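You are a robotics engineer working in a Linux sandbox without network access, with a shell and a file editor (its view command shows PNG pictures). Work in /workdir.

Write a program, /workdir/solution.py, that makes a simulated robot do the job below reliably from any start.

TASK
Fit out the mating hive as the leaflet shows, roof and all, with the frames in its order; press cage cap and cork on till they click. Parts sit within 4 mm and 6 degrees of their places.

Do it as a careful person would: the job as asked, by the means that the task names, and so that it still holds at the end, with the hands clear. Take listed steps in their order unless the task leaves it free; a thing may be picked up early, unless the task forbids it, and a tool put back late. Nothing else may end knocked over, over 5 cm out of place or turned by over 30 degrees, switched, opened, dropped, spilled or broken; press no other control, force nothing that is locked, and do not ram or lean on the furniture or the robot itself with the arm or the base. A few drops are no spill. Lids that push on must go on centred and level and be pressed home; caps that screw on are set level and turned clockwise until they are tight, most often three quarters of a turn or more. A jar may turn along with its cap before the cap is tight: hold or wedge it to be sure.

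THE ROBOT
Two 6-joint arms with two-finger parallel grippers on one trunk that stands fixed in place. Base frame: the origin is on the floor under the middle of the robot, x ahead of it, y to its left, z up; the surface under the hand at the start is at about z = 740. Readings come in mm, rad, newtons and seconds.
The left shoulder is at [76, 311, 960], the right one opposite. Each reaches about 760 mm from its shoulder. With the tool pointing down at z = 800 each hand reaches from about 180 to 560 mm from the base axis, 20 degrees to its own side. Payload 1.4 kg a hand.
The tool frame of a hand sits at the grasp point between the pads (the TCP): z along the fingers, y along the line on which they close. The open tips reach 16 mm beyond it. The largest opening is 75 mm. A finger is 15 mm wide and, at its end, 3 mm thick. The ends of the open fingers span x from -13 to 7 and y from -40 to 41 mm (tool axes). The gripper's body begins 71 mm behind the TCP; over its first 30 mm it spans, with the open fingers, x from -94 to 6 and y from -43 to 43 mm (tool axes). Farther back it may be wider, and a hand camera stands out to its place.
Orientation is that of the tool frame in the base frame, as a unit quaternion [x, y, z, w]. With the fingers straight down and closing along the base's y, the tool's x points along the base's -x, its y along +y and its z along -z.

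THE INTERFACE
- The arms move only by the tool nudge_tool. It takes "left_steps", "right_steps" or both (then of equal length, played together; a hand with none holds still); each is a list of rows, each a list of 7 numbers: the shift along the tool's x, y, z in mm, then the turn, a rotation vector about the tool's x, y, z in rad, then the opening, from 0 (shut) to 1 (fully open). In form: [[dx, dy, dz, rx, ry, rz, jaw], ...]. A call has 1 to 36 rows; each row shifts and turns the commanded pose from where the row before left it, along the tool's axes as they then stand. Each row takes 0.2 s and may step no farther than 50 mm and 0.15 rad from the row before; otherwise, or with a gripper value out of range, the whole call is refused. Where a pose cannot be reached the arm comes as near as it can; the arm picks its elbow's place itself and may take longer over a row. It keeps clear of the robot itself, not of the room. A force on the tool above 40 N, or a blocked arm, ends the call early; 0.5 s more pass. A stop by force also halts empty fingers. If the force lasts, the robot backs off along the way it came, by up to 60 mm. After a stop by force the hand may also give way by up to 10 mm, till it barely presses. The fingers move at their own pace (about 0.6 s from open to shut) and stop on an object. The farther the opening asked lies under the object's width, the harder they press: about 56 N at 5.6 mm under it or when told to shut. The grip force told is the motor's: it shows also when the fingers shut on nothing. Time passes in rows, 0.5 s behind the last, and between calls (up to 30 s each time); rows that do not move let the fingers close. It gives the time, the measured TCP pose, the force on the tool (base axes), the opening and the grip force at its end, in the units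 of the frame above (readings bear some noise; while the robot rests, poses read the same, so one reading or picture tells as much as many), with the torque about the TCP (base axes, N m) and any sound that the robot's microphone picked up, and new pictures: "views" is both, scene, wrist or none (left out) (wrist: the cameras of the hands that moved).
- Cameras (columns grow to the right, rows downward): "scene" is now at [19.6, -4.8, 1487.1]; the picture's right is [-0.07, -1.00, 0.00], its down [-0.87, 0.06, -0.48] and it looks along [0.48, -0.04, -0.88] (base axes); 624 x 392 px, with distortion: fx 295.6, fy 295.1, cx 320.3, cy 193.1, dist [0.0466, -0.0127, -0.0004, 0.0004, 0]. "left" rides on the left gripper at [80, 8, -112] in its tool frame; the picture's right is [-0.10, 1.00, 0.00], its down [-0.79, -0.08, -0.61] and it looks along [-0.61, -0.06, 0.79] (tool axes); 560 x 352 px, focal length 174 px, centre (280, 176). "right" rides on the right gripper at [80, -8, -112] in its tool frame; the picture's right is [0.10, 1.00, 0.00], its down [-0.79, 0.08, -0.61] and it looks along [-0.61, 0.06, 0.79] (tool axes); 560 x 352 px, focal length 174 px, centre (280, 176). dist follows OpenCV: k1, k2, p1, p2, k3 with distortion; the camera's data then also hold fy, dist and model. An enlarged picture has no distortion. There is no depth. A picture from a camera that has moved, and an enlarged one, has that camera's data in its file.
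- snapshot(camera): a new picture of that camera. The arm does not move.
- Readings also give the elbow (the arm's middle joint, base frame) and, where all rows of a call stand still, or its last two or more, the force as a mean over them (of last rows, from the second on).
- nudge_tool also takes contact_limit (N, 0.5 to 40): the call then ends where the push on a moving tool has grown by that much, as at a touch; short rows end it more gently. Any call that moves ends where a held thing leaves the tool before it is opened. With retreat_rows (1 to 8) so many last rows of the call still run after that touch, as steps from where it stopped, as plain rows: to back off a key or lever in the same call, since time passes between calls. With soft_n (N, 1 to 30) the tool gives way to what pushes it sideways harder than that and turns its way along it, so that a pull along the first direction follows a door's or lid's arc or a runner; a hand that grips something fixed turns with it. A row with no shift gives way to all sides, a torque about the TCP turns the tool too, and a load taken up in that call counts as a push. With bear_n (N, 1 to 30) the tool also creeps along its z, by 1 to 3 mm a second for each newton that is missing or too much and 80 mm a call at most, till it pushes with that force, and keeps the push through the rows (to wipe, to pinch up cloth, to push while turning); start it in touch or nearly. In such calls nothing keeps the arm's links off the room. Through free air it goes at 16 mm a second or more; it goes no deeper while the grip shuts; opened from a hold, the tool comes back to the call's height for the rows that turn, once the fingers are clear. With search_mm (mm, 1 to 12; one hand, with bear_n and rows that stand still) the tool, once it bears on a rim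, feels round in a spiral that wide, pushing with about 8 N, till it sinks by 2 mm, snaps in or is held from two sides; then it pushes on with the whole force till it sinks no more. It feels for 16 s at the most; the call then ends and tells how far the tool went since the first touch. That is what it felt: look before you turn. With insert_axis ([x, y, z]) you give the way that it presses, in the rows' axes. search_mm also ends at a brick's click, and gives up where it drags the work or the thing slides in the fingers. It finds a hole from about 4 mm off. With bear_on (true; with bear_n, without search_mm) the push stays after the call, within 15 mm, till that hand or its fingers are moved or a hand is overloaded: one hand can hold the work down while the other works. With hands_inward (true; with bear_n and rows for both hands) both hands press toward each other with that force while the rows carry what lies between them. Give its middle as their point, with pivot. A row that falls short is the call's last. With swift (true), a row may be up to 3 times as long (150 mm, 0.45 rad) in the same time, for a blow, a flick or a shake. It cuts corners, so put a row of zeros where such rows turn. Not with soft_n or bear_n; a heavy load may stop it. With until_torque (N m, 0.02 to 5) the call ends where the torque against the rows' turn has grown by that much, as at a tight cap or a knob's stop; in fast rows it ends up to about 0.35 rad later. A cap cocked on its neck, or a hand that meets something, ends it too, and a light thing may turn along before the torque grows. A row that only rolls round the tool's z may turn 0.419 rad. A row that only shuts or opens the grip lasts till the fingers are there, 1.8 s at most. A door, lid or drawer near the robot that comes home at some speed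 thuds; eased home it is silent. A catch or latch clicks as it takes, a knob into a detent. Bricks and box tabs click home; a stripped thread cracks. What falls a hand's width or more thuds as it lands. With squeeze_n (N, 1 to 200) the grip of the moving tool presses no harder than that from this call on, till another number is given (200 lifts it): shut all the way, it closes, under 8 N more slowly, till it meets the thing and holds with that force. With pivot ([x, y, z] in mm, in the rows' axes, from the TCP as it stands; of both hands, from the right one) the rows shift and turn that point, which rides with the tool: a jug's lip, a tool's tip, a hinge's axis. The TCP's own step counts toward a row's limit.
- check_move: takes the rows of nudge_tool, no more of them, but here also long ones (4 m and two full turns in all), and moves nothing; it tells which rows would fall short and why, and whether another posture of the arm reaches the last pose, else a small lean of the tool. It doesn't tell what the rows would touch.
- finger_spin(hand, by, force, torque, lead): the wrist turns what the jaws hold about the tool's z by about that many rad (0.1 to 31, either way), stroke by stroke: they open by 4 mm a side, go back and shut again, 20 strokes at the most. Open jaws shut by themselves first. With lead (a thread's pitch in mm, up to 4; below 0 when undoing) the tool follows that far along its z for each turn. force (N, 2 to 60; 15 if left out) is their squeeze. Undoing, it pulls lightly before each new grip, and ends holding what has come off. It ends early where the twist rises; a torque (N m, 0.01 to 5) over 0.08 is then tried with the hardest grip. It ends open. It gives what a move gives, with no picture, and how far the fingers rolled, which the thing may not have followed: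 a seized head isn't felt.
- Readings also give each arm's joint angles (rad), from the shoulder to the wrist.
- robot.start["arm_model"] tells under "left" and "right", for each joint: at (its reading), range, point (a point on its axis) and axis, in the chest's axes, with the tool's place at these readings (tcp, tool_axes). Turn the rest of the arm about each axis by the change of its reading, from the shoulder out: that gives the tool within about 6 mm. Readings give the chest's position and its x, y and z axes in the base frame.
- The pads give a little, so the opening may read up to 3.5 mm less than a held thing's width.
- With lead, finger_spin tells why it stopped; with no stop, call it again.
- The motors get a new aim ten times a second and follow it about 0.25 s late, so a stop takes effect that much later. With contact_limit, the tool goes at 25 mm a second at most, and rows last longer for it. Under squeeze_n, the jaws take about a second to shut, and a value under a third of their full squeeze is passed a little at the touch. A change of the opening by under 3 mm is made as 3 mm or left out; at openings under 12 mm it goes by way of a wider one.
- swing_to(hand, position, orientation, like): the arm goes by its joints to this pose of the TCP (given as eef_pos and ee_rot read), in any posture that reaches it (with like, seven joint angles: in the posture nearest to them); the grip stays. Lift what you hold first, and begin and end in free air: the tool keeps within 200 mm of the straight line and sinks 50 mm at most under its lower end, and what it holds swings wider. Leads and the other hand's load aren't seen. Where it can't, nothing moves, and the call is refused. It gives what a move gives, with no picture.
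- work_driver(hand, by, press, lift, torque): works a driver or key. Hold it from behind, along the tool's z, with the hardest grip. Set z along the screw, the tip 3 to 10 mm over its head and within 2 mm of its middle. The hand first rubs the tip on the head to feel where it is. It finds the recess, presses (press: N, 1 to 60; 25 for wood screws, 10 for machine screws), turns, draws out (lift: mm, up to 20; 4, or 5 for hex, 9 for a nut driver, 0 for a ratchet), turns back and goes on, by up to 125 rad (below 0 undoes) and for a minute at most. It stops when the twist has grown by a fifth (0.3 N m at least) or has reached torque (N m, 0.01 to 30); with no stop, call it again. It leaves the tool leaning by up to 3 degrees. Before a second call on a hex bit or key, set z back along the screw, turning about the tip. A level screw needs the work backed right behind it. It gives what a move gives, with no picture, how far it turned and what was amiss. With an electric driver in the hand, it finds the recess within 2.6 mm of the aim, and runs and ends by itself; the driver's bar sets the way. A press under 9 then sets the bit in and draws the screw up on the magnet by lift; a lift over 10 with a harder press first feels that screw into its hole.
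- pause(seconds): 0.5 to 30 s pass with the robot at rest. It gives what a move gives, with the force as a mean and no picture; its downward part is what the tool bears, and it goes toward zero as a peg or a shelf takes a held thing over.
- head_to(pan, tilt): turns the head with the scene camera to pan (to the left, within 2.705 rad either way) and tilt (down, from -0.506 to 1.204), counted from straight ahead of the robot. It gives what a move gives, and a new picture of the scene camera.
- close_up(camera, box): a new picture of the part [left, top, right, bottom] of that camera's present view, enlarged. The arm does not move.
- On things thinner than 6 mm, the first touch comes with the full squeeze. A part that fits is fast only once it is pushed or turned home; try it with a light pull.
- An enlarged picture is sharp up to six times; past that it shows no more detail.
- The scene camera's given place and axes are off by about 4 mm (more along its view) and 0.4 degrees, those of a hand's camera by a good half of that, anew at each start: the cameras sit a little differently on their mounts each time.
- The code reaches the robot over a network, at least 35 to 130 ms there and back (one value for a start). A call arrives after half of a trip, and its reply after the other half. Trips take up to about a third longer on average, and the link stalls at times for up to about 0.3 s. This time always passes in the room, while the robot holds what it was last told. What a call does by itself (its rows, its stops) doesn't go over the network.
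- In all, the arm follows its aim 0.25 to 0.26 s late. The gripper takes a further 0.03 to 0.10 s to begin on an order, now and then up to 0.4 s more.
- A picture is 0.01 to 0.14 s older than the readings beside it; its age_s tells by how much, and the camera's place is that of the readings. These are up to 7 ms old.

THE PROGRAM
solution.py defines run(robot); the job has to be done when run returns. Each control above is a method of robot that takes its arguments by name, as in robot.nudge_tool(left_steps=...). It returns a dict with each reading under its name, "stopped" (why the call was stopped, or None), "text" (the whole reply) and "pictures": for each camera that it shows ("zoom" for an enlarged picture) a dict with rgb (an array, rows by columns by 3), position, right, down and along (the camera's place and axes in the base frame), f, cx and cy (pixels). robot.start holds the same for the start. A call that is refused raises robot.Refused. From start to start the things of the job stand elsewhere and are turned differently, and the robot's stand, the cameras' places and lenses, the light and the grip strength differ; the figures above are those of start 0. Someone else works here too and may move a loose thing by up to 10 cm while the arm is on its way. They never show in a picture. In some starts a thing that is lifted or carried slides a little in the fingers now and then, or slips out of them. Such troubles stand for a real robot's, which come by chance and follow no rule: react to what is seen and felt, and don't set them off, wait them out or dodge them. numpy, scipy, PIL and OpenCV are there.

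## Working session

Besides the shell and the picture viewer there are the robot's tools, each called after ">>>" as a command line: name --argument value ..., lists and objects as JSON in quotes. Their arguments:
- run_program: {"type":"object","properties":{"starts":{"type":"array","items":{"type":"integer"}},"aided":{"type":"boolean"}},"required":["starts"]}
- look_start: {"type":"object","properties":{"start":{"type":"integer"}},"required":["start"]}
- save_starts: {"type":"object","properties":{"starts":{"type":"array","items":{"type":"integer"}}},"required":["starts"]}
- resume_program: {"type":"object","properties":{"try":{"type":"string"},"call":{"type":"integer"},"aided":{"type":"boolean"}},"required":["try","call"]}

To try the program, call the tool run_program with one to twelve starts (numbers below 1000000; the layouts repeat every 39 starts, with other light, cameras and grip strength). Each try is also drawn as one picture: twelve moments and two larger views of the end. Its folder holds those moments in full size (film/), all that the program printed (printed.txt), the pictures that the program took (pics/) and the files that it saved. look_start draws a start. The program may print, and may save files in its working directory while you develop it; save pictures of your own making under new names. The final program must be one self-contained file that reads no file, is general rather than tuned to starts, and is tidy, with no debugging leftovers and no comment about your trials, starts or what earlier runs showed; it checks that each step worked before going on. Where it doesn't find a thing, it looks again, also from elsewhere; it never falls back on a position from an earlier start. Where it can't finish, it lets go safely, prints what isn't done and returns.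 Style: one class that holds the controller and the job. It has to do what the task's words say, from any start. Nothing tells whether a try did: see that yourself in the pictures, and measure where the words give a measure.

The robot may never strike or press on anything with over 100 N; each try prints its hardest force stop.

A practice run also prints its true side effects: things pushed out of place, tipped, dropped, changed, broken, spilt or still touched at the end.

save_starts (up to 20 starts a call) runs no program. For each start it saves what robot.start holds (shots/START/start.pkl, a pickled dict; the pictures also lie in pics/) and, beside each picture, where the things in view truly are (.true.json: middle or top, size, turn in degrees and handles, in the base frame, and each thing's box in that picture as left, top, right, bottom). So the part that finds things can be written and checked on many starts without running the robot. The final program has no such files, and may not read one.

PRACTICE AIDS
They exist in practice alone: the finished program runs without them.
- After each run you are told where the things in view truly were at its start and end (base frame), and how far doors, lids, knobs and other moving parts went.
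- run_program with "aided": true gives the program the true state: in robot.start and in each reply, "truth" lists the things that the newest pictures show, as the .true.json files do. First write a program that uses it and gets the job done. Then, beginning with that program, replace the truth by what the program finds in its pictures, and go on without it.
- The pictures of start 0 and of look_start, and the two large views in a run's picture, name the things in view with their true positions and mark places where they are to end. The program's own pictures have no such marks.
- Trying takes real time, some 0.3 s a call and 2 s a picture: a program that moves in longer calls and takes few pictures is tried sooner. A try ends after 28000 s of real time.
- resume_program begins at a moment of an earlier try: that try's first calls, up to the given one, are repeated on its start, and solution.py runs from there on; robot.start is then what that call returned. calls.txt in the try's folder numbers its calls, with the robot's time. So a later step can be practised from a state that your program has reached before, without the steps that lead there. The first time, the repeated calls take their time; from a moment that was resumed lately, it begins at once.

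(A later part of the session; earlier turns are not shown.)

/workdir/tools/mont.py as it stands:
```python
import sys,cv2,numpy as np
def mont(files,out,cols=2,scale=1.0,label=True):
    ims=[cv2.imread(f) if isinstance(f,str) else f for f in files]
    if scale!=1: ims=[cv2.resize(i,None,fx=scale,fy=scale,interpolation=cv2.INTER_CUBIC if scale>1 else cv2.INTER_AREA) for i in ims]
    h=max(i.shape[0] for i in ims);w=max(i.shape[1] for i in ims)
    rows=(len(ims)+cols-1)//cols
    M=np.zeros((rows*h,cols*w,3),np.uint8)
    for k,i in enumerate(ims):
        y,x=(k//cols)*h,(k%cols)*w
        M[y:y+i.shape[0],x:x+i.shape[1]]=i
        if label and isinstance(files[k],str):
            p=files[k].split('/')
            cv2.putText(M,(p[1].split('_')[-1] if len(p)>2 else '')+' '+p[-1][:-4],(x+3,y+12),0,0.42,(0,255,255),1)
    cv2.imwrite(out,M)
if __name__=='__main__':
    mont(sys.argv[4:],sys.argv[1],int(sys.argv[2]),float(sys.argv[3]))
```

View /workdir/view/a.png

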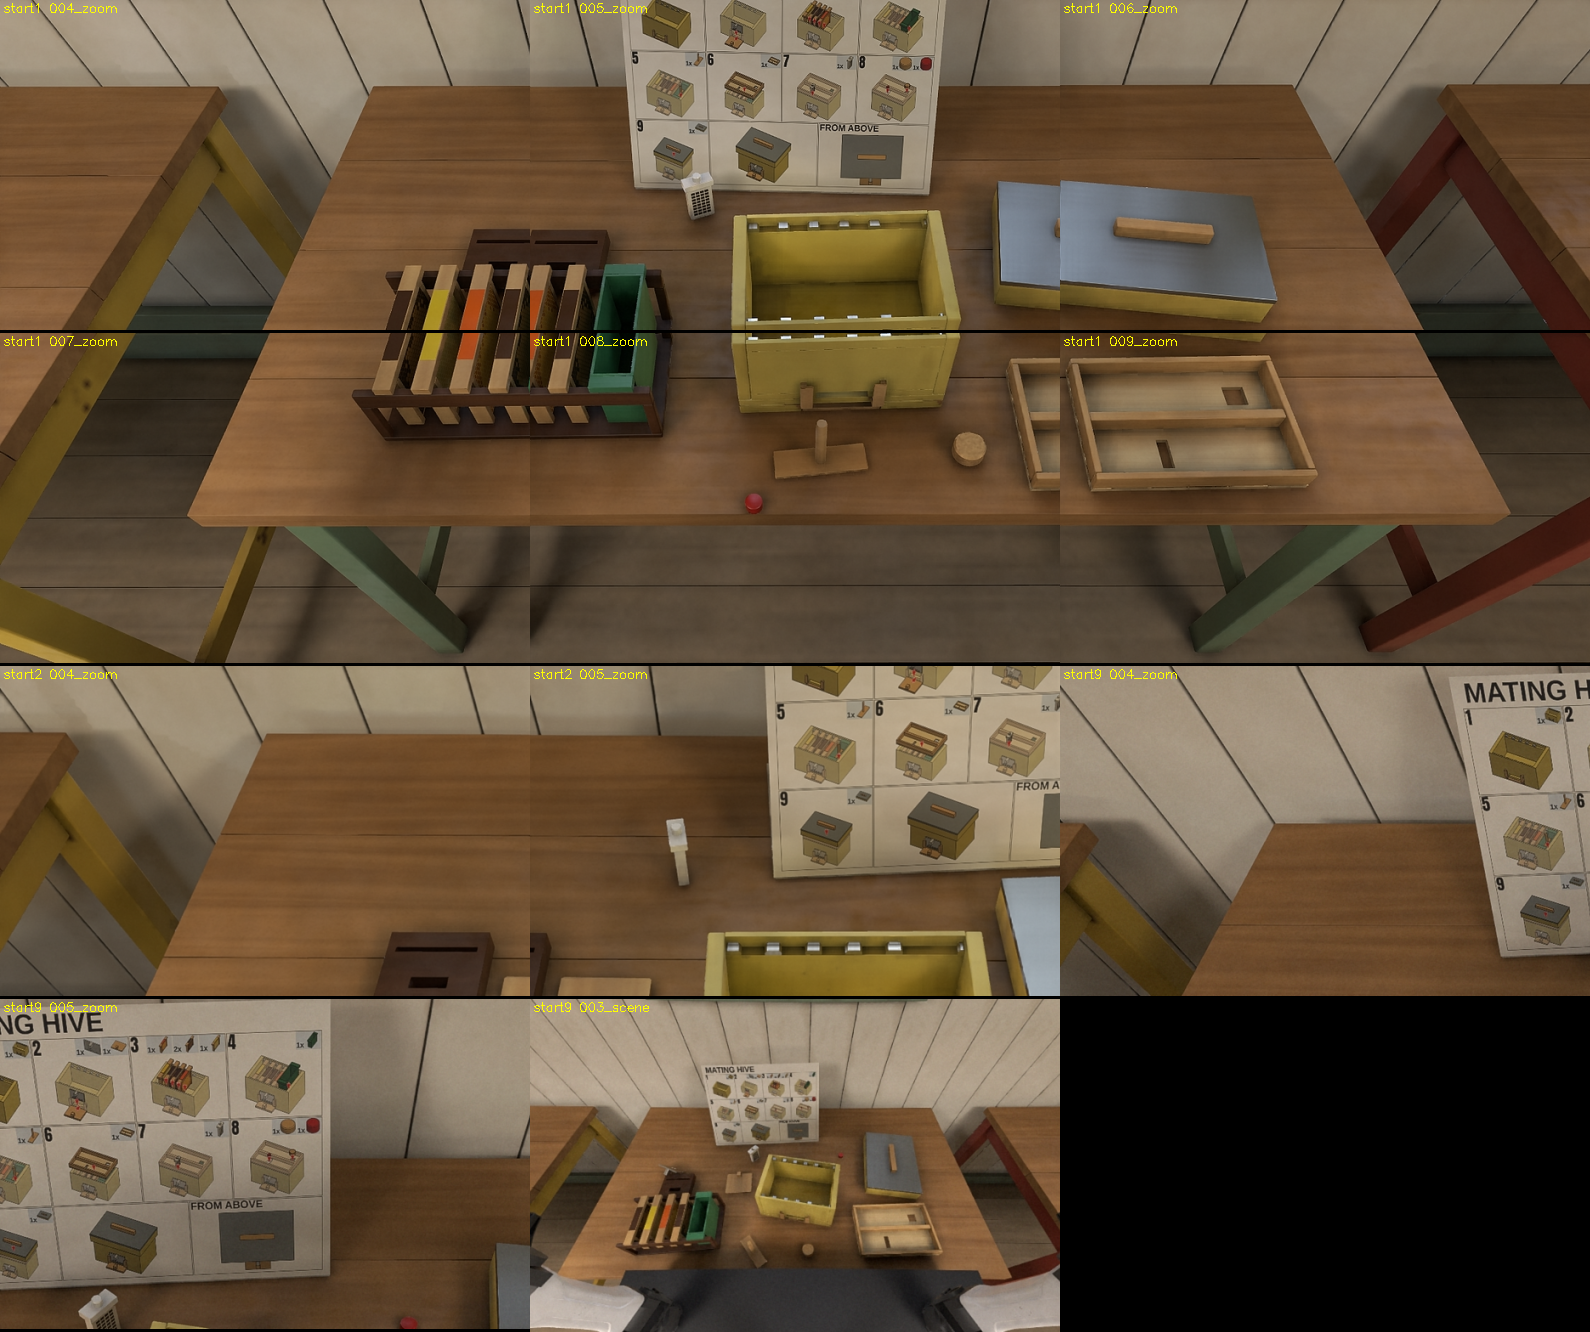

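```bash
cd /workdir; mkdir -p dev; cat > dev/kin.py <<'E'
import numpy as np
from scipy.spatial.transform import Rotation as Rot
def pose(p=(0,0,0), R=None):
    T=np.eye(4); T[:3,3]=p
    if R is not None: T[:3,:3]=R
    return T
def rot(axis,ang):
    a=np.asarray(axis,float); return Rot.from_rotvec(a/np.linalg.norm(a)*ang).as_matrix()
def inv(T):
    R=T[:3,:3].T; return pose(-R@T[:3,3],R)
def reading(r,h):
    return pose(r[h+'_eef_pos'],Rot.from_quat(r[h+'_ee_rot']).as_matrix())
def diff(A,B):
    return np.r_[B[:3,3]-A[:3,3],np.degrees(Rot.from_matrix(B[:3,:3]@A[:3,:3].T).as_rotvec())]
def fk(m,q,chest=(0,0,960)):
    T=np.eye(4)
    for i in range(7):
        a=np.array(m['axis'][i])
        if not a.any(): continue
        R=rot(a,q[i]-m['at'][i]); p=np.array(m['point'][i])
        T=T@pose(p-R@p,R)
    return pose(chest)@T@pose(m['tcp'],np.array(m['tool_axes']).T)
def tool(az,pitch,roll):
    "az: heading, pitch: lean forward from straight down, roll about tool z"
    D=np.diag([-1.,1,-1])
    return rot([0,0,1],np.radians(az))@rot([0,1,0],-np.radians(pitch))@D@rot([0,0,1],np.radians(roll))
def rows(A,B,jaw,step=30,turn=0.12):
    D=inv(A)@B
    rv=Rot.from_matrix(D[:3,:3]).as_rotvec()
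    n=int(max(1,np.ceil(np.linalg.norm(D[:3,3])/step),np.ceil(np.linalg.norm(rv)/turn)))
    out=[]
    for i in range(n):
        Ri=Rot.from_rotvec(rv*i/n).as_matrix()
        out.append([*map(float,Ri.T@D[:3,3]/n),*map(float,rv/n),float(jaw)])
    return out
E
python3 - <<'E'
import pickle,numpy as np
np.set_printoptions(precision=2,suppress=True,linewidth=150)
for s in (0,1,2,3):
  d=pickle.load(open(f'/workdir/shots/{s}/start.pkl','rb'))
  for h in ('left','right'):
    m=d['arm_model'][h]; P=np.array(m['point']); A=np.array(m['axis']); q=np.array(m['at'])
    X=np.array(m['tool_axes']); tcp=np.array(m['tcp'])
    W=P[5]+A[5]*((P[6]-P[5])@A[5])
    rad=P[1]-P[0]; rad[2]=0; u=rad/np.linalg.norm(rad)
    el=lambda v: np.arctan2(v[2],v@u)
    print(s,h,P[0],np.linalg.norm(rad).round(1),np.array([np.linalg.norm(P[3]-P[1]),np.linalg.norm(P[4]-P[3]),np.linalg.norm(W-P[4])]),X@(tcp-W),
      'az',(np.arctan2(u[1],u[0])-q[0]*A[0][2]).round(3),'e1',(el(P[3]-P[1])+q[1]).round(3),'e2',(el(P[4]-P[3])-el(P[3]-P[1])+q[3]).round(3),'e3',(el(W-P[4])-el(P[4]-P[3])+q[4]).round(3), d['chest position'])
E
cat > solution.py <<'E'
import sys; sys.path.insert(0,'/workdir/dev')
from kin import *
import pickle
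np.set_printoptions(precision=1,suppress=True,linewidth=150)
def run(robot):
    log=[]
    robot.swing_to(hand='right',position=[130,-560,1000],orientation=[0,1,0,0])
    robot.head_to(pan=0,tilt=0.95)
    h='left'
    C=pose([450,150,950],tool(-20,20,0))
    r=robot.swing_to(hand=h,position=C[:3,3].tolist(),orientation=Rot.from_matrix(C[:3,:3]).as_quat().tolist())
    def show(n,r): print(n,'%.1f'%r['time_s'],diff(C,reading(r,h)),np.array(r[h+'_contact_force']),r['stopped'])
    show('swing',r)
    show('pause',robot.pause(seconds=1))
    show('pause',robot.pause(seconds=2))
    for k in range(2): show('zero',robot.nudge_tool(left_steps=[[0,0,0,0,0,0,1]]))
    def mv(d,**kw):
        nonlocal C
        B=pose(d)@C
        r=robot.nudge_tool(left_steps=rows(C,B,1),**kw); C=B
        show(str(d),r); return r
    for ax in range(3):
        for s in [1,1,1,2,2,-1,-1,-1,-2,-2,-2,20,-20]:
            d=np.zeros(3); d[ax]=s; r=mv(d)
    print(r['text'])
    print(robot.check_move(left_steps=[[-500,0,0,0,0,0,1]])['text'])
    print(diff(reading(r,h),fk(robot.start['arm_model'][h],r[h+'_joint angles'])))
    for (p,R) in [([420,100,1100],tool(0,90,0)),([420,100,1100],tool(0,90,90)),([420,100,1100],tool(0,90,-90)),([400,50,1100],tool(-60,90,0)),([400,50,1100],tool(-60,90,90)),([400,50,1100],tool(-60,90,-90))]:
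        C=pose(p,R)
        try:
            r=robot.swing_to(hand=h,position=C[:3,3].tolist(),orientation=Rot.from_matrix(C[:3,:3]).as_quat().tolist())
        except robot.Refused as e: print('refused',e); continue
        r=robot.pause(seconds=1); show('swing',r)
        s=robot.snapshot(camera='scene'); pc=s['pictures']['scene']
        d=(reading(r,h)@[-20,0,-90,1])[:3]-pc['position']
        u,v=pc['cx']+pc['f']*d@pc['right']/(d@pc['along']),pc['cy']+pc['f']*d@pc['down']/(d@pc['along'])
        z=robot.close_up(camera='scene',box=[int(max(0,u-128)),int(max(0,v-80)),int(u+128),int(min(392,v+80))])
        w=robot.snapshot(camera='left')
        log.append((r,z,w))
    pickle.dump(log,open('data.pkl','wb'))
E
```

```text
0 left [ 60.  300.  -40.9] 20.0 [263.98 252.24  74.01] [ 44.01  -0.07 166.34] az -0.003 e1 1.571 e2 0.24 e3 -0.24 [0.0, 0.1, 959.9]
0 right [  60.  -300.   -40.9] 20.0 [264.01 252.2   73.97] [ 44.03  -0.03 166.27] az 0.001 e1 1.571 e2 0.24 e3 -0.24 [0.0, 0.1, 959.9]
1 left [ 60.  300.  -40.9] 20.0 [263.99 252.22  74.04] [ 43.97   0.04 166.3 ] az -0.002 e1 1.571 e2 0.24 e3 -0.24 [-0.1, 0.1, 960.1]
1 right [  60.  -300.   -40.9] 20.0 [264.05 252.16  74.05] [ 43.96  -0.01 166.27] az 0.001 e1 1.571 e2 0.24 e3 -0.24 [-0.1, 0.1, 960.1]
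2 left [ 60.  300.  -40.9] 20.0 [264.04 252.23  74.01] [ 43.96   0.07 166.22] az -0.001 e1 1.571 e2 0.24 e3 -0.24 [0.0, 0.1, 960.1]
2 right [  60.  -300.   -40.9] 20.0 [264.04 252.31  73.97] [ 43.97   0.03 166.3 ] az -0.001 e1 1.571 e2 0.24 e3 -0.241 [0.0, 0.1, 960.1]
3 left [ 60.  300.  -40.9] 20.0 [263.99 252.33  74.04] [ 44.02   0.02 166.3 ] az -0.003 e1 1.571 e2 0.24 e3 -0.24 [0.1, -0.1, 960.0]
3 right [  60.  -300.   -40.9] 20.0 [264.   252.32  73.96] [ 43.91   0.   166.38] az 0.002 e1 1.571 e2 0.24 e3 -0.241 [0.1, -0.1, 960.0]
```

>>> run_program --starts '[0]'

```text
start 0: the program ran to its end; ended at 59 s after 77 calls; force stops 0; side effects: none; picture: runs/007_start0/film.png
truly, at the start (base frame, mm): hive box middle [496.0, 12.0, 807.0], turned -83.0 degrees; landing board middle [617.0, 245.0, 753.0], turned 170.0 degrees; mouse guard middle [760.0, 351.0, 745.0], turned -179.0 degrees; foundation frame middle [457.0, 357.0, 797.0], turned -97.0 degrees; brood frame middle [447.0, 278.0, 797.0], turned -97.0 degrees; brood frame middle [462.0, 397.0, 797.0], turned -97.0 degrees; honey frame middle [452.0, 317.0, 797.0], turned -97.0 degrees; frame feeder middle [321.0, 204.0, 787.0], turned 1.0 degrees; feeder float middle [642.0, -65.0, 782.0], turned 1.0 degrees; crown board middle [378.0, -388.0, 755.0], turned -86.0 degrees; queen cage middle [659.0, 61.0, 776.0], turned 108.0 degrees; hive roof middle [653.0, -393.0, 773.0], turned -35.0 degrees; cage cap middle [436.0, -223.0, 746.0], turned 62.0 degrees; feed cork middle [345.0, -88.0, 752.0], turned -13.0 degrees; frame rack middle [451.0, 307.0, 787.0], turned -97.0 degrees; parts block middle [600.0, 360.0, 752.0], turned -90.0 degrees
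truly, at the end (base frame, mm): hive box middle [496.0, 12.0, 807.0], turned -83.0 degrees; landing board middle [617.0, 245.0, 753.0], turned 170.0 degrees; mouse guard middle [760.0, 351.0, 745.0], turned -179.0 degrees; foundation frame middle [457.0, 357.0, 797.0], turned -97.0 degrees; brood frame middle [447.0, 278.0, 797.0], turned -97.0 degrees; brood frame middle [462.0, 397.0, 797.0], turned -97.0 degrees; honey frame middle [452.0, 317.0, 797.0], turned -97.0 degrees; frame feeder middle [321.0, 204.0, 787.0], turned 1.0 degrees; feeder float middle [642.0, -65.0, 782.0], turned 1.0 degrees; crown board middle [378.0, -388.0, 755.0], turned -86.0 degrees; queen cage middle [659.0, 61.0, 776.0], turned 108.0 degrees; hive roof middle [653.0, -393.0, 773.0], turned -35.0 degrees; cage cap middle [436.0, -223.0, 746.0], turned 62.0 degrees; feed cork middle [345.0, -88.0, 752.0], turned -13.0 degrees; frame rack middle [451.0, 307.0, 787.0], turned -97.0 degrees
0.5] [ 2.2  0.9 -1.1] None
[ 0. 20.  0.] 29.0 [-1.7 -1.4 -8.3  0.6  1.8  0.5] [ 9.3 -4.2  2. ] None
[  0. -20.   0.] 29.7 [-5.6  5.2 -7.4  0.4  1.6 -0.7] [-3.4  1.6 -3.1] None
[0. 0. 1.] 30.5 [-4.9  3.5 -7.   0.2  1.4 -0.5] [-4.1  3.2 -2.7] None
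[0. 0. 1.] 31.2 [-3.3  3.1 -6.4  0.1  1.  -0.5] [-4.7  1.9 -2.7] None
[0. 0. 1.] 32.0 [-3.3  2.9 -7.3  0.1  1.  -0.5] [-3.7  2.8 -3.8] None
[0. 0. 2.] 32.8 [-1.8  1.8 -6.8 -0.1  0.6 -0.5] [-4.   2.4 -4.3] None
[0. 0. 2.] 33.5 [-1.4  2.  -7.6 -0.2  0.5 -0.5] [-4.8  2.9 -4.4] None
[ 0.  0. -1.] 34.3 [-0.5  1.6 -4.3 -0.3  0.3 -0.5] [-2.8  2.  -3.3] None
[ 0.  0. -1.] 35.0 [-0.4  1.5 -3.3 -0.3  0.3 -0.5] [-1.2  1.4 -2.5] None
[ 0.  0. -1.] 35.8 [-0.4  1.5 -2.3 -0.3  0.3 -0.5] [-1.   1.5 -1.1] None
[ 0.  0. -2.] 36.6 [-0.4  1.4 -0.3 -0.3  0.3 -0.5] [0.2 1.3 0.1] None
[ 0.  0. -2.] 37.3 [-0.4  1.2  1.6 -0.3  0.3 -0.5] [2.5 0.1 1.5] None
[ 0.  0. -2.] 38.1 [-0.2  1.2  3.6 -0.3  0.3 -0.5] [ 3.5 -1.2  2.6] None
[ 0.  0. 20.] 38.8 [ 1.9  0.3 -5.9 -0.5 -0.3 -0.5] [-3.4  2.1 -3.1] None
[  0.   0. -20.] 39.6 [-3.2  2.1  1.6  0.   0.9 -0.5] [ 3.9 -0.4  2.8] None
time_s: 39.6
left_eef_pos: [444.8, 150.1, 949.6]
left_ee_rot: [0.175, 0.97, -0.032, 0.163]
left_contact_force: [3.9, -0.4, 2.8]
left_ft_torque: [0.04, 0.1, -0.13]
left_opening: 74.9
left_finger_force: 0.0
left_joint angles: [0.37, 0.405, 0.0, 1.454, 0.949, 1.569, 0.012]
left_elbow: [176.0, 255.1, 1203.1]
right_eef_pos: [129.5, -562.4, 998.7]
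right_ee_rot: [0.004, 1.0, 0.0, -0.004]
right_contact_force: [2.5, -3.9, 1.6]
right_ft_torque: [-0.05, 0.03, -0.04]
right_opening: 74.9
right_finger_force: 0.1
right_joint angles: [-1.157, 0.058, 0.0, 1.695, 1.393, 1.58, -1.148]
right_elbow: [73.9, -332.1, 1224.0]
left joints allow a turn about the tool's z of: [2.094, -2.094]
chest position: [0.0, 0.1, 959.9]
chest axes: [[1.0, 0.0, 0.0], [0.0, 1.0, 0.0], [0.0, 0.0, 1.0]]
head pan, tilt: [-0.002, 0.948]
left hand would fall short: row 1 (row 1: the arm can't take that pose from this posture; short by 405.0 mm and 0.0 rad; no clear posture reaches the last pose from here)
[ 0.1 -0.3 -0.5 -0.   0.  -0.1]
swing 42.5 [ 2.5 -3.4 -1.  -0.1  0.6 -0.7] [ 5.5 -1.9  2.1] None
swing 45.5 [ 1.8  0.5  5.4 -0.8 -0.1 -0.2] [0.5 1.  2.6] None
swing 49.1 [ 2.4 -3.3  3.8  0.2 -0.7  0.5] [ 3.1 -5.9  0.4] None
swing 52.2 [-2.9  0.2  0.1 -0.6  0.3  0.7] [-5.4  1.8 -3.1] None
swing 55.2 [ 2.3 -0.5 -1.7 -0.2  1.3 -0.2] [ 4.  -0.3  1.8] None
swing 58.8 [-3.2 -0.6 -5.2  0.7  0.5  0.5] [-6.7 -0.3  0.7] None
```

```bash
cd /workdir; head -34 runs/007_start0/printed.txt; python3 tools/mont.py view/a.png 3 0.9 runs/007_start0/pics/*zoom.png
```

```text
swing 4.4 [-11.1   0.1   0.7   0.7   1.1  -2.6] [-9.2  1.7 -3.5] None
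pause 5.9 [-9.4  0.1  1.1  0.2  0.9 -1.3] [-8.3  3.5 -2.2] None
pause 8.5 [-9.   0.1  1.3  0.1  0.9 -1.2] [-7.8  2.4 -2. ] None
zero 9.2 [-8.9  0.1  1.3  0.1  0.9 -1.2] [-8.   1.9 -2.8] None
zero 10.0 [-8.6 -0.1  1.5  0.1  0.8 -1.2] [-7.2  2.7 -1.5] None
[1. 0. 0.] 10.8 [-8.5 -0.4  2.5 -0.   0.7 -1.2] [-10.4   3.3  -2.6] None
[1. 0. 0.] 11.5 [-9.4 -0.4  2.6 -0.   0.7 -1.2] [-9.   2.8 -3.2] None
[1. 0. 0.] 12.3 [-8.9 -1.2  2.1 -0.   0.6 -1.2] [-8.6  2.5 -2.4] None
[2. 0. 0.] 13.0 [-8.6 -1.8  2.4 -0.2  0.3 -1.2] [-9.5  3.  -3.7] None
[2. 0. 0.] 13.8 [-6.4 -1.9  3.7 -0.3  0.  -1. ] [-8.1  2.4 -3.2] None
[-1.  0.  0.] 14.6 [-5.3 -2.   3.9 -0.3  0.  -1. ] [-7.2  1.5 -2.8] None
[-1.  0.  0.] 15.3 [-4.3 -2.   4.  -0.3  0.  -1. ] [-4.2  0.9 -1.6] None
[-1.  0.  0.] 16.1 [-3.2 -2.   4.1 -0.3  0.  -1. ] [-3.3  1.2 -0.1] None
[-2.  0.  0.] 16.8 [-1.2 -2.1  4.2 -0.3  0.  -1. ] [ 2.4 -1.8  2.1] None
[-2.  0.  0.] 17.6 [-0.2 -1.9  3.5 -0.3  0.1 -1. ] [ 5.  -2.1  3.1] None
[-2.  0.  0.] 18.3 [-1.2 -1.3 -0.4 -0.   0.8 -0.9] [ 5.  -2.1  2.3] None
[20.  0.  0.] 19.1 [-2.4 -2.8  5.5 -0.7 -1.2 -0.4] [-7.6  2.  -2.8] None
[-20.   0.   0.] 19.9 [ -0.6   1.5 -12.2   0.6   2.5  -0.6] [10.4 -2.9  0.5] None
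[0. 1. 0.] 20.6 [-0.5  0.5 -8.3  0.5  1.9 -0.6] [ 7.2 -1.8  0. ] None
[0. 1. 0.] 21.4 [-0.4 -0.2 -8.3  0.4  1.9 -0.5] [ 9.4 -3.7  2.2] None
[0. 1. 0.] 22.1 [-0.1 -0.4 -8.1  0.4  1.8 -0.5] [10.3 -3.8  1.6] None
[0. 2. 0.] 22.9 [-0.1 -2.2 -7.8  0.4  1.8 -0.3] [ 9.5 -3.1  1.5] None
[0. 2. 0.] 23.7 [-1.1 -2.7 -9.1  0.4  1.8 -0.3] [ 8.8 -5.2  1.3] None
[ 0. -1.  0.] 24.4 [-0.9 -1.8 -9.   0.4  1.8 -0.3] [ 9.3 -3.8  1.8] None
[ 0. -1.  0.] 25.2 [-1.1 -0.9 -8.9  0.4  1.8 -0.3] [ 8.5 -4.   1.4] None
[ 0. -1.  0.] 25.9 [-1.1 -0.6 -8.8  0.3  1.8 -0.4] [ 9.5 -4.1  1.1] None
[ 0. -2.  0.] 26.7 [-1.5  1.  -8.9  0.3  1.8 -0.5] [ 5.3 -2.1  0.7] None
[ 0. -2.  0.] 27.4 [-1.9  1.8 -8.8  0.3  1.8 -0.6] [ 5.1 -0.6 -0.7] None
[ 0. -2.  0.] 28.2 [-2.   3.5 -8.9  0.3  1.8 -0.5] [ 2.2  0.9 -1.1] None
[ 0. 20.  0.] 29.0 [-1.7 -1.4 -8.3  0.6  1.8  0.5] [ 9.3 -4.2  2. ] None
[  0. -20.   0.] 29.7 [-5.6  5.2 -7.4  0.4  1.6 -0.7] [-3.4  1.6 -3.1] None
[0. 0. 1.] 30.5 [-4.9  3.5 -7.   0.2  1.4 -0.5] [-4.1  3.2 -2.7] None
[0. 0. 1.] 31.2 [-3.3  3.1 -6.4  0.1  1.  -0.5] [-4.7  1.9 -2.7] None
[0. 0. 1.] 32.0 [-3.3  2.9 -7.3  0.1  1.  -0.5] [-3.7  2.8 -3.8] None
```

View /workdir/view/a.png

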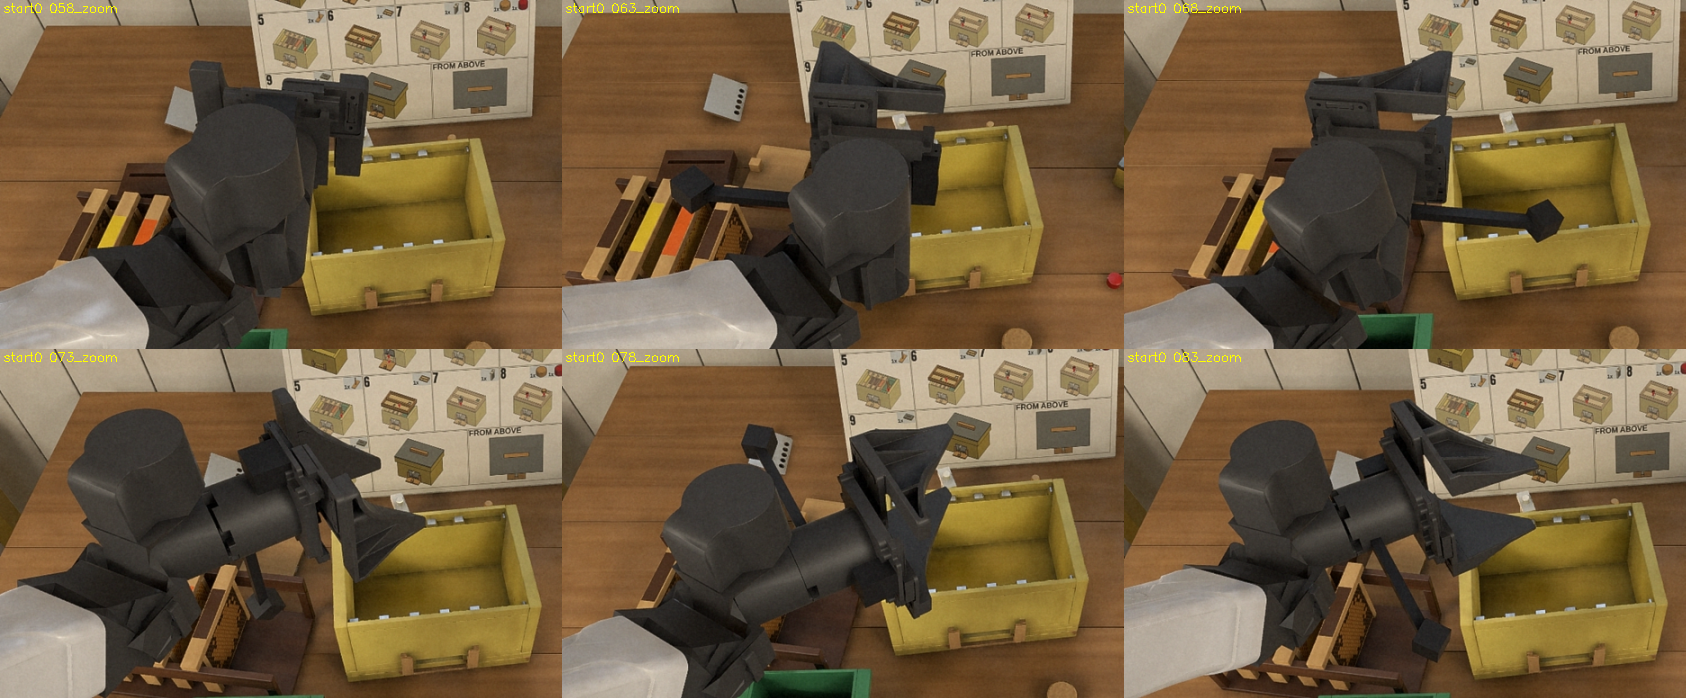

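```bash
cd /workdir; cat >> dev/kin.py <<'E'

SIDE={'left':1,'right':-1}
LO=np.array([-2.5,-1.536,0.035,-1.536,-1.536,-2.059]); HI=np.array([2.5,2.059,3.054,1.536,1.536,2.059])
def joints(r,h):
    q=r[h+'_joint angles']; s=SIDE[h]
    return np.array([-s*q[0],q[1],q[3],q[4],s*(q[5]-np.pi/2),-s*q[6]])
def FK(h,q):
    e1=np.pi/2-q[1]; e2=e1+0.24-q[2]; e3=e1-q[2]-q[3]
    Rz=rot([0,0,1],q[0])
    W=np.array([60,300*SIDE[h],960.])+Rz@[20+264*np.cos(e1)+252.25*np.cos(e2)+74*np.cos(e3),0,264*np.sin(e1)+252.25*np.sin(e2)+74*np.sin(e3)]
    R=Rz@rot([0,1,0],-(e3+np.pi/2))@rot([1,0,0],q[4])@np.diag([-1.,1,-1])@rot([0,0,1],q[5])
    return pose(W+R@[44,0,166.3],R)
def IK(h,T):
    T=np.asarray(T); R=T[...,:3,:3]; W=T[...,:3,3]-R@np.array([44,0,166.3])-[60,300*SIDE[h],960]
    az=np.arctan2(W[...,1],W[...,0]); c,s=np.cos(az),np.sin(az)
    loc=lambda v:(c*v[...,0]+s*v[...,1],-s*v[...,0]+c*v[...,1],v[...,2])
    zu,zn,zz=loc(R[...,2]); e3=np.arctan2(zz,zu); b=np.arcsin(np.clip(zn,-1,1))
    r=np.arctan2(loc(R[...,0])[1],loc(R[...,1])[1])
    u=np.hypot(W[...,0],W[...,1])-20-74*np.cos(e3); v=W[...,2]-74*np.sin(e3)
    k=(u*u+v*v-264**2-252.25**2)/(2*264*252.25); bend=np.arccos(np.clip(k,-1,1))
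    e1=np.arctan2(v,u)+np.arctan2(252.25*np.sin(bend),264+252.25*np.cos(bend))
    q4=(e1-bend-0.24-e3+np.pi)%(2*np.pi)-np.pi
    q=np.stack([az,np.pi/2-e1,bend+0.24,q4,b,r],-1)
    ok=(np.abs(k)<1)&np.all((q>LO)&(q<HI),-1)
    return q,ok
def camera_of(h):
    s=SIDE[h]
    z=np.array([-0.61,-0.06*s,0.79]); x=np.array([-0.10*s,1,0]); z/=np.linalg.norm(z); x-=z*(x@z); x/=np.linalg.norm(x)
    return pose([80,8*s,-112],np.c_[x,np.cross(z,x),z])
def project(p,X):
    d=np.asarray(X,float)-p['position']; z=d@p['along']
    return np.stack([p['cx']+p['f']*(d@p['right'])/z,p['cy']+p['f']*(d@p['down'])/z],-1)
def zoombox(p,X,zoom):
    H,W=p['rgb'].shape[:2]; u,v=project(p,X); w,h=int(round(W/zoom)),int(round(H/zoom))
    l=int(np.clip(u-w/2,0,W-w)); t=int(np.clip(v-h/2,0,H-h))
    return [l,t,l+w,t+h]
def swing(robot,h,C):
    return robot.swing_to(hand=h,position=C[:3,3].tolist(),orientation=Rot.from_matrix(C[:3,:3]).as_quat().tolist())
E
python3 - <<'E'
import sys; sys.path.insert(0,'/workdir/dev')
from kin import *
import pickle
np.set_printoptions(precision=3,suppress=True,linewidth=150)
for r,z,w in pickle.load(open('/workdir/runs/007_start0/data.pkl','rb')):
    q=joints(r,'left'); print(diff(reading(r,'left'),FK('left',q)), IK('left',FK('left',q))[0]-q)
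for s in range(0,40,3):
  d=pickle.load(open(f'/workdir/shots/{s}/start.pkl','rb'))
  o=[]
  for h in ('left','right'):
    p=d['pictures'][h]; Tc=pose(p['position'],np.c_[p['right'],p['down'],p['along']])
    o.append((diff(camera_of(h),inv(FK(h,joints(d,h)))@Tc).round(1),p['f'],p['cx'],'dist' in p))
  p=d['pictures']['scene']
  print(s,o,p['f'],p['cx'],p['cy'],p.get('dist'),p['rgb'].shape)
E
```

```text
[-0.101 -0.382 -0.056  0.095  0.048 -0.   ] [-0. -0.  0.  0. -0.  0.]
[-0.224  0.002 -0.323  0.002  0.015  0.011] [ 0.  0. -0.  0.  0.  0.]
[-0.235 -0.44   0.376 -0.166 -0.052 -0.1  ] [-0.  0.  0.  0.  0.  0.]
[-0.136  0.108  0.179  0.058 -0.124 -0.077] [ 0.  0. -0.  0.  0.  0.]
[ 0.072  0.005 -0.371  0.048  0.046 -0.044] [0. 0. 0. 0. 0. 0.]
[ 0.338  0.21   0.32   0.03  -0.096  0.022] [ 0.  0.  0. -0.  0.  0.]
0 [(array([-0.1, -0.6,  0.2,  0.1,  0.1, -0.1]), 174.2, 280.0, False), (array([-1. ,  0.9, -0.2,  0. ,  0.1,  0.1]), 174.2, 280.0, False)] 295.6 320.3 193.1 [ 0.047 -0.013 -0.     0.     0.   ] (392, 624, 3)
3 [(array([-0.7, -0.8,  0.5,  0. ,  0.2, -0. ]), 174.2, 280.0, False), (array([ 0.5,  0.6, -0. , -0.1,  0.1,  0.1]), 174.2, 280.0, False)] 250.3 320.3 193.1 [ 0.047 -0.013 -0.     0.     0.   ] (392, 624, 3)
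6 [(array([-0.5, -0.6,  0.3, -0. ,  0. , -0.2]), 174.2, 280.0, False), (array([ 0.2,  0.9, -0.1, -0. ,  0.1,  0. ]), 174.2, 280.0, False)] 242.1 320.3 193.1 [ 0.047 -0.013 -0.     0.     0.   ] (392, 624, 3)
9 [(array([-1.1, -0.1,  0.3,  0. , -0. , -0.1]), 174.2, 280.0, False), (array([ 0. , -0. ,  0.1, -0. ,  0. ,  0.1]), 174.2, 280.0, False)] 279.1 320.3 193.1 [ 0.047 -0.013 -0.     0.     0.   ] (392, 624, 3)
12 [(array([-0.6,  0.1,  0.7, -0. ,  0.1, -0. ]), 174.2, 280.0, False), (array([-1.1, -0.8, -0.3, -0.1,  0. ,  0.1]), 174.2, 280.0, False)] 273.4 320.3 193.1 [ 0.047 -0.013 -0.     0.     0.   ] (392, 624, 3)
15 [(array([ 0.1, -0.5,  0.4, -0. ,  0.1,  0.1]), 174.2, 280.0, False), (array([-0.9, -0. , -0.1, -0. ,  0.1,  0.2]), 174.2, 280.0, False)] 300.9 320.3 193.1 [ 0.047 -0.013 -0.     0.     0.   ] (392, 624, 3)
18 [(array([-0.6, -0.3,  0.2,  0.1,  0.1,  0. ]), 174.2, 280.0, False), (array([-1. , -0.6,  0. ,  0. ,  0.2,  0.2]), 174.2, 280.0, False)] 279.5 320.3 193.1 [ 0.047 -0.013 -0.     0.     0.   ] (392, 624, 3)
21 [(array([-0.9, -0. ,  0.6,  0. , -0. , -0. ]), 174.2, 280.0, False), (array([-0.6, -0.9,  0.1,  0. ,  0.1,  0.1]), 174.2, 280.0, False)] 240.1 320.3 193.1 [ 0.047 -0.013 -0.     0.     0.   ] (392, 624, 3)
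24 [(array([-1. , -0.4,  0.5,  0. ,  0.1, -0.1]), 174.2, 280.0, False), (array([ 0.8, -0.1, -0.3, -0.2,  0.1,  0.1]), 174.2, 280.0, False)] 321.1 320.3 193.1 [ 0.047 -0.013 -0.     0.     0.   ] (392, 624, 3)
27 [(array([-0.9, -0.2,  0.1, -0.1,  0. , -0.1]), 174.2, 280.0, False), (array([-0. , -1.2, -0.3, -0.1,  0.1,  0.1]), 174.2, 280.0, False)] 252.8 320.3 193.1 [ 0.047 -0.013 -0.     0.     0.   ] (392, 624, 3)
30 [(array([-0.8,  0. ,  0.5,  0.1, -0. ,  0. ]), 174.2, 280.0, False), (array([-1.3, -0.7, -0.2, -0.1,  0. ,  0.1]), 174.2, 280.0, False)] 248.1 320.3 193.1 [ 0.047 -0.013 -0.     0.     0.   ] (392, 624, 3)
33 [(array([-0.9, -0.6,  0.3,  0. ,  0. , -0. ]), 174.2, 280.0, False), (array([ 0.5,  0.3,  0.1, -0.1,  0.2,  0.1]), 174.2, 280.0, False)] 281.8 320.3 193.1 [ 0.047 -0.013 -0.     0.     0.   ] (392, 624, 3)
36 [(array([-1.4, -0.3,  0.5, -0.1,  0.1, -0. ]), 174.2, 280.0, False), (array([ 0.6, -0.2, -0. , -0.1,  0.1,  0.1]), 174.2, 280.0, False)] 318.2 320.3 193.1 [ 0.047 -0.013 -0.     0.     0.   ] (392, 624, 3)
39 [(array([-0.4, -0.3,  0.1, -0. ,  0. , -0.1]), 174.2, 280.0, False), (array([-0.8,  0.7,  0.1,  0. ,  0.1,  0.1]), 174.2, 280.0, False)] 303.6 320.3 193.1 [ 0.047 -0.013 -0.     0.     0.   ] (392, 624, 3)
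```

```bash
cd /workdir; cat >> dev/kin.py <<'E'
def FKb(h,Q):
    Q=np.atleast_2d(Q); n=len(Q)
    e1=np.pi/2-Q[:,1]; e2=e1+0.24-Q[:,2]; e3=e1-Q[:,2]-Q[:,3]
    u=20+264*np.cos(e1)+252.25*np.cos(e2)+74*np.cos(e3); v=264*np.sin(e1)+252.25*np.sin(e2)+74*np.sin(e3)
    W=np.c_[60+u*np.cos(Q[:,0]),300*SIDE[h]+u*np.sin(Q[:,0]),960+v]
    R=Rot.from_euler('ZYX',np.c_[Q[:,0],-(e3+np.pi/2),Q[:,4]]).as_matrix()@np.diag([-1.,1,-1])@Rot.from_euler('z',Q[:,5]).as_matrix()
    T=np.tile(np.eye(4),(n,1,1)); T[:,:3,:3]=R; T[:,:3,3]=W+R@np.array([44,0,166.3])
    return T
def viewpose(h,target,eye,zmin=950,xmax=640,seed=0):
    "joint vector whose wrist camera is near eye and sees target clear of the fingers"
    rng=np.random.default_rng(seed)
    Q=rng.uniform([-1.4,-0.5,0.5,-0.5,-1.2,-1.9],[1.4,1.4,2.4,1.45,1.2,1.9],(300000,6))
    T=FKb(h,Q); Cm=T@camera_of(h)
    d=np.einsum('nji,nj->ni',Cm[:,:3,:3],np.array(target)-Cm[:,:3,3])
    u,v=174*d[:,0]/d[:,2],174*d[:,1]/d[:,2]
    ok=(d[:,2]>0)&(abs(u)<170)&(v<-60)&(v>-130)&(T[:,2,3]>zmin)&(Cm[:,2,3]>zmin)&(T[:,0,3]<xmax)&((T@[-90,0,-71,1])[:,0]<xmax+30)&((T@[-90,0,-71,1])[:,2]>zmin)
    c=np.linalg.norm(Cm[:,:3,3]-eye,axis=1)+0.1*abs(u)+1e5*~ok
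    return Q[c.argmin()]
E
cat > solution.py <<'E'
import sys; sys.path.insert(0,'/workdir/dev')
from kin import *
import pickle,time
np.set_printoptions(precision=1,suppress=True,linewidth=150)
def run(robot):
    t0=time.time()
    log={}
    robot.swing_to(hand='right',position=[130,-560,1000],orientation=[0,1,0,0])
    robot.swing_to(hand='left',position=[130,560,1000],orientation=[0,1,0,0])
    r=robot.head_to(pan=0,tilt=0.95); pc=r['pictures']['scene']; log['scene']=r
    th={t['name']:t for t in r['truth']}
    for n,t in th.items():
        if 'frame' in n and n not in('frame feeder','frame rack'): continue
        log[n]=robot.close_up(camera='scene',box=zoombox(pc,t['centre'],6 if max(t['size'])<200 else 3.5))
    b=th['hive box']; B=pose(b['centre'],rot([0,0,1],np.radians(b['yaw'])))
    views=[('entrance',(B@[0,-85,-30,1])[:3],(B@[-90,-200,100,1])[:3],2.5),('entrance2',(B@[0,-85,-30,1])[:3],(B@[0,-130,180,1])[:3],4),('top',(B@[0,0,67,1])[:3],(B@[0,0,280,1])[:3],1.8)]
    for n in ('queen cage','mouse guard','landing board','feed cork','cage cap','feeder float','frame feeder'):
        if n in th:
            c=np.array(th[n]['centre']); views.append((n+' w',c,c+[-130,60,190],4 if n=='frame feeder' else 6))
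    for n,tg,eye,z in views:
        h='left' if tg[1]>-100 else 'right'
        q=viewpose(h,tg,eye,zmin=915)
        try:
            swing(robot,h,pose([0,0,60])@FK(h,q)) if IK(h,pose([0,0,60])@FK(h,q))[1] else None
            swing(robot,h,FK(h,q))
        except robot.Refused as e: print(n,e); continue
        robot.pause(seconds=0.5)
        w=robot.snapshot(camera=h); log[n+'0']=w
        log[n]=robot.close_up(camera=h,box=zoombox(w['pictures'][h],tg,z*0.75))
        swing(robot,h,pose([330,400*SIDE[h],1060],tool(0,30,0)))
    robot.swing_to(hand='right',position=[130,-560,1000],orientation=[0,1,0,0])
    h='left'; P=np.array([330,0,1130.]); v=P-pc['position']; v/=np.linalg.norm(v); z=np.array([0,-1.,0]); z-=v*(v@z); z/=np.linalg.norm(z)
    for n,x in (('gx+',-v),('gx-',v),('gy+',np.cross(v,z)),('gy-',-np.cross(v,z))):
        C=pose(P+60*z,np.c_[x,np.cross(z,x),z])
        if not IK(h,C)[1]: print(n,'no'); continue
        swing(robot,h,C)
        for jaw in (1,0):
            r=robot.nudge_tool(left_steps=[[0,0,0,0,0,0,jaw]]*3,views='wrist'); log[n+str(jaw)+'w']=r
            log[n+str(jaw)]=robot.close_up(camera='scene',box=zoombox(pc,P-30*z,2.4))
    pickle.dump(log,open('data.pkl','wb'))
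    print(list(log)); print(time.time()-t0)
E
```

```text
(no output)
```

>>> run_program --starts '[11,0]' --aided true

```text
start 11: the program ran to its end; ended at 79 s after 84 calls; force stops 0; side effects: none; picture: runs/008_start11/film.png
truly, at the start (base frame, mm): hive box middle [393.0, -4.0, 807.0], turned -87.0 degrees; landing board middle [559.0, -82.0, 753.0], turned -85.0 degrees; mouse guard middle [567.0, 98.0, 745.0], turned -167.0 degrees; foundation frame middle [335.0, 357.0, 797.0], turned -97.0 degrees; brood frame middle [325.0, 277.0, 797.0], turned -97.0 degrees; brood frame middle [340.0, 396.0, 797.0], turned -97.0 degrees; honey frame middle [330.0, 317.0, 797.0], turned -97.0 degrees; frame feeder middle [319.0, 222.0, 797.0], turned -97.0 degrees; feeder float middle [238.0, 76.0, 782.0], turned -162.0 degrees; crown board middle [273.0, -326.0, 755.0], turned -91.0 degrees; queen cage middle [197.0, 303.0, 776.0], turned -66.0 degrees; hive roof middle [498.0, -320.0, 773.0], turned -83.0 degrees; cage cap middle [235.0, -97.0, 746.0], turned -130.0 degrees; feed cork middle [221.0, -163.0, 752.0], turned -92.0 degrees; frame rack middle [329.0, 307.0, 787.0], turned -97.0 degrees; parts block middle [500.0, 360.0, 752.0], turned -90.0 degrees
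truly, at the end (base frame, mm): hive box middle [393.0, -4.0, 807.0], turned -87.0 degrees; landing board middle [559.0, -82.0, 753.0], turned -85.0 degrees; mouse guard middle [567.0, 98.0, 745.0], turned -167.0 degrees; foundation frame middle [335.0, 357.0, 797.0], turned -97.0 degrees; brood frame middle [325.0, 277.0, 797.0], turned -97.0 degrees; brood frame middle [340.0, 396.0, 797.0], turned -97.0 degrees; honey frame middle [330.0, 317.0, 797.0], turned -97.0 degrees; frame feeder middle [319.0, 222.0, 797.0], turned -97.0 degrees; feeder float middle [238.0, 76.0, 782.0], turned -162.0 degrees; crown board middle [273.0, -326.0, 755.0], turned -91.0 degrees; queen cage middle [197.0, 303.0, 776.0], turned -66.0 degrees; hive roof middle [498.0, -320.0, 773.0], turned -83.0 degrees; cage cap middle [235.0, -97.0, 746.0], turned -130.0 degrees; feed cork middle [221.0, -163.0, 752.0], turned -92.0 degrees
gx+ no
gy- no
['scene', 'hive box', 'landing board', 'mouse guard', 'frame feeder', 'feeder float', 'crown board', 'queen cage', 'hive roof', 'cage cap', 'feed cork', 'frame rack', 'entrance0', 'entrance', 'entrance20', 'entrance2', 'top0', 'top', 'queen cage w0', 'queen cage w', 'mouse guard w0', 'mouse guard w', 'landing board w0', 'landing board w', 'feed cork w0', 'feed cork w', 'cage cap w0', 'cage cap w', 'feeder float w0', 'feeder float w', 'frame feeder w0', 'frame feeder w', 'gx-1w', 'gx-1', 'gx-0w', 'gx-0', 'gy+1w', 'gy+1', 'gy+0w', 'gy+0']
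108.39135217666626

start 0: the program ran to its end; ended at 69 s after 81 calls; force stops 0; side effects: none; picture: runs/008_start0/film.png
truly, at the start (base frame, mm): hive box middle [496.0, 12.0, 807.0], turned -83.0 degrees; landing board middle [617.0, 245.0, 753.0], turned 170.0 degrees; mouse guard middle [760.0, 351.0, 745.0], turned -179.0 degrees; foundation frame middle [457.0, 357.0, 797.0], turned -97.0 degrees; brood frame middle [447.0, 278.0, 797.0], turned -97.0 degrees; brood frame middle [462.0, 397.0, 797.0], turned -97.0 degrees; honey frame middle [452.0, 317.0, 797.0], turned -97.0 degrees; frame feeder middle [321.0, 204.0, 787.0], turned 1.0 degrees; feeder float middle [642.0, -65.0, 782.0], turned 1.0 degrees; crown board middle [378.0, -388.0, 755.0], turned -86.0 degrees; queen cage middle [659.0, 61.0, 776.0], turned 108.0 degrees; hive roof middle [653.0, -393.0, 773.0], turned -35.0 degrees; cage cap middle [436.0, -223.0, 746.0], turned 62.0 degrees; feed cork middle [345.0, -88.0, 752.0], turned -13.0 degrees; frame rack middle [451.0, 307.0, 787.0], turned -97.0 degrees; parts block middle [600.0, 360.0, 752.0], turned -90.0 degrees
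truly, at the end (base frame, mm): hive box middle [551.0, 36.0, 807.0], turned -99.0 degrees; mouse guard middle [760.0, 351.0, 745.0], turned -179.0 degrees; foundation frame middle [457.0, 357.0, 797.0], turned -97.0 degrees; brood frame middle [447.0, 278.0, 797.0], turned -97.0 degrees; brood frame middle [462.0, 397.0, 797.0], turned -97.0 degrees; honey frame middle [452.0, 317.0, 797.0], turned -97.0 degrees; frame feeder middle [321.0, 204.0, 787.0], turned 1.0 degrees; crown board middle [378.0, -388.0, 755.0], turned -86.0 degrees; hive roof middle [653.0, -393.0, 773.0], turned -35.0 degrees; cage cap middle [436.0, -223.0, 746.0], turned 62.0 degrees; feed cork middle [345.0, -88.0, 752.0], turned -13.0 degrees
gx+ no
gy- no
['scene', 'hive box', 'landing board', 'mouse guard', 'frame feeder', 'feeder float', 'crown board', 'queen cage', 'hive roof', 'cage cap', 'feed cork', 'entrance0', 'entrance', 'entrance20', 'entrance2', 'top0', 'top', 'queen cage w0', 'queen cage w', 'mouse guard w0', 'mouse guard w', 'landing board w0', 'landing board w', 'feed cork w0', 'feed cork w', 'cage cap w0', 'cage cap w', 'feeder float w0', 'feeder float w', 'frame feeder w0', 'frame feeder w', 'gx-1w', 'gx-1', 'gx-0w', 'gx-0', 'gy+1w', 'gy+1', 'gy+0w', 'gy+0']
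100.75287079811096
```

```bash
cd /workdir; python3 - <<'E'
import pickle,cv2,sys
sys.path.insert(0,'tools'); from mont import mont
d=pickle.load(open('runs/008_start0/data.pkl','rb'))
for k,r in d.items():
    b=[t['centre'] for t in r.get('truth',[]) if t['name']=='hive box']
    if b: print(k,r['time_s'],b,r['left_eef_pos'],r['right_eef_pos'])
d=pickle.load(open('runs/008_start11/data.pkl','rb'))
g=lambda k:list(d[k]['pictures'].values())[0]['rgb'][...,::-1]
mont([g(k) for k in ['entrance','entrance2','top','queen cage w','mouse guard w','landing board w','feed cork w','cage cap w','feeder float w']],'view/a.png',3)
E
```

```text
scene 4.1 [[496.0, 12.0, 807.0]] [132.6, 565.3, 997.6] [130.5, -564.3, 999.7]Traceback (most recent call last):
  File "<stdin>", line 6, in <module>
KeyError: 'time_s'
```

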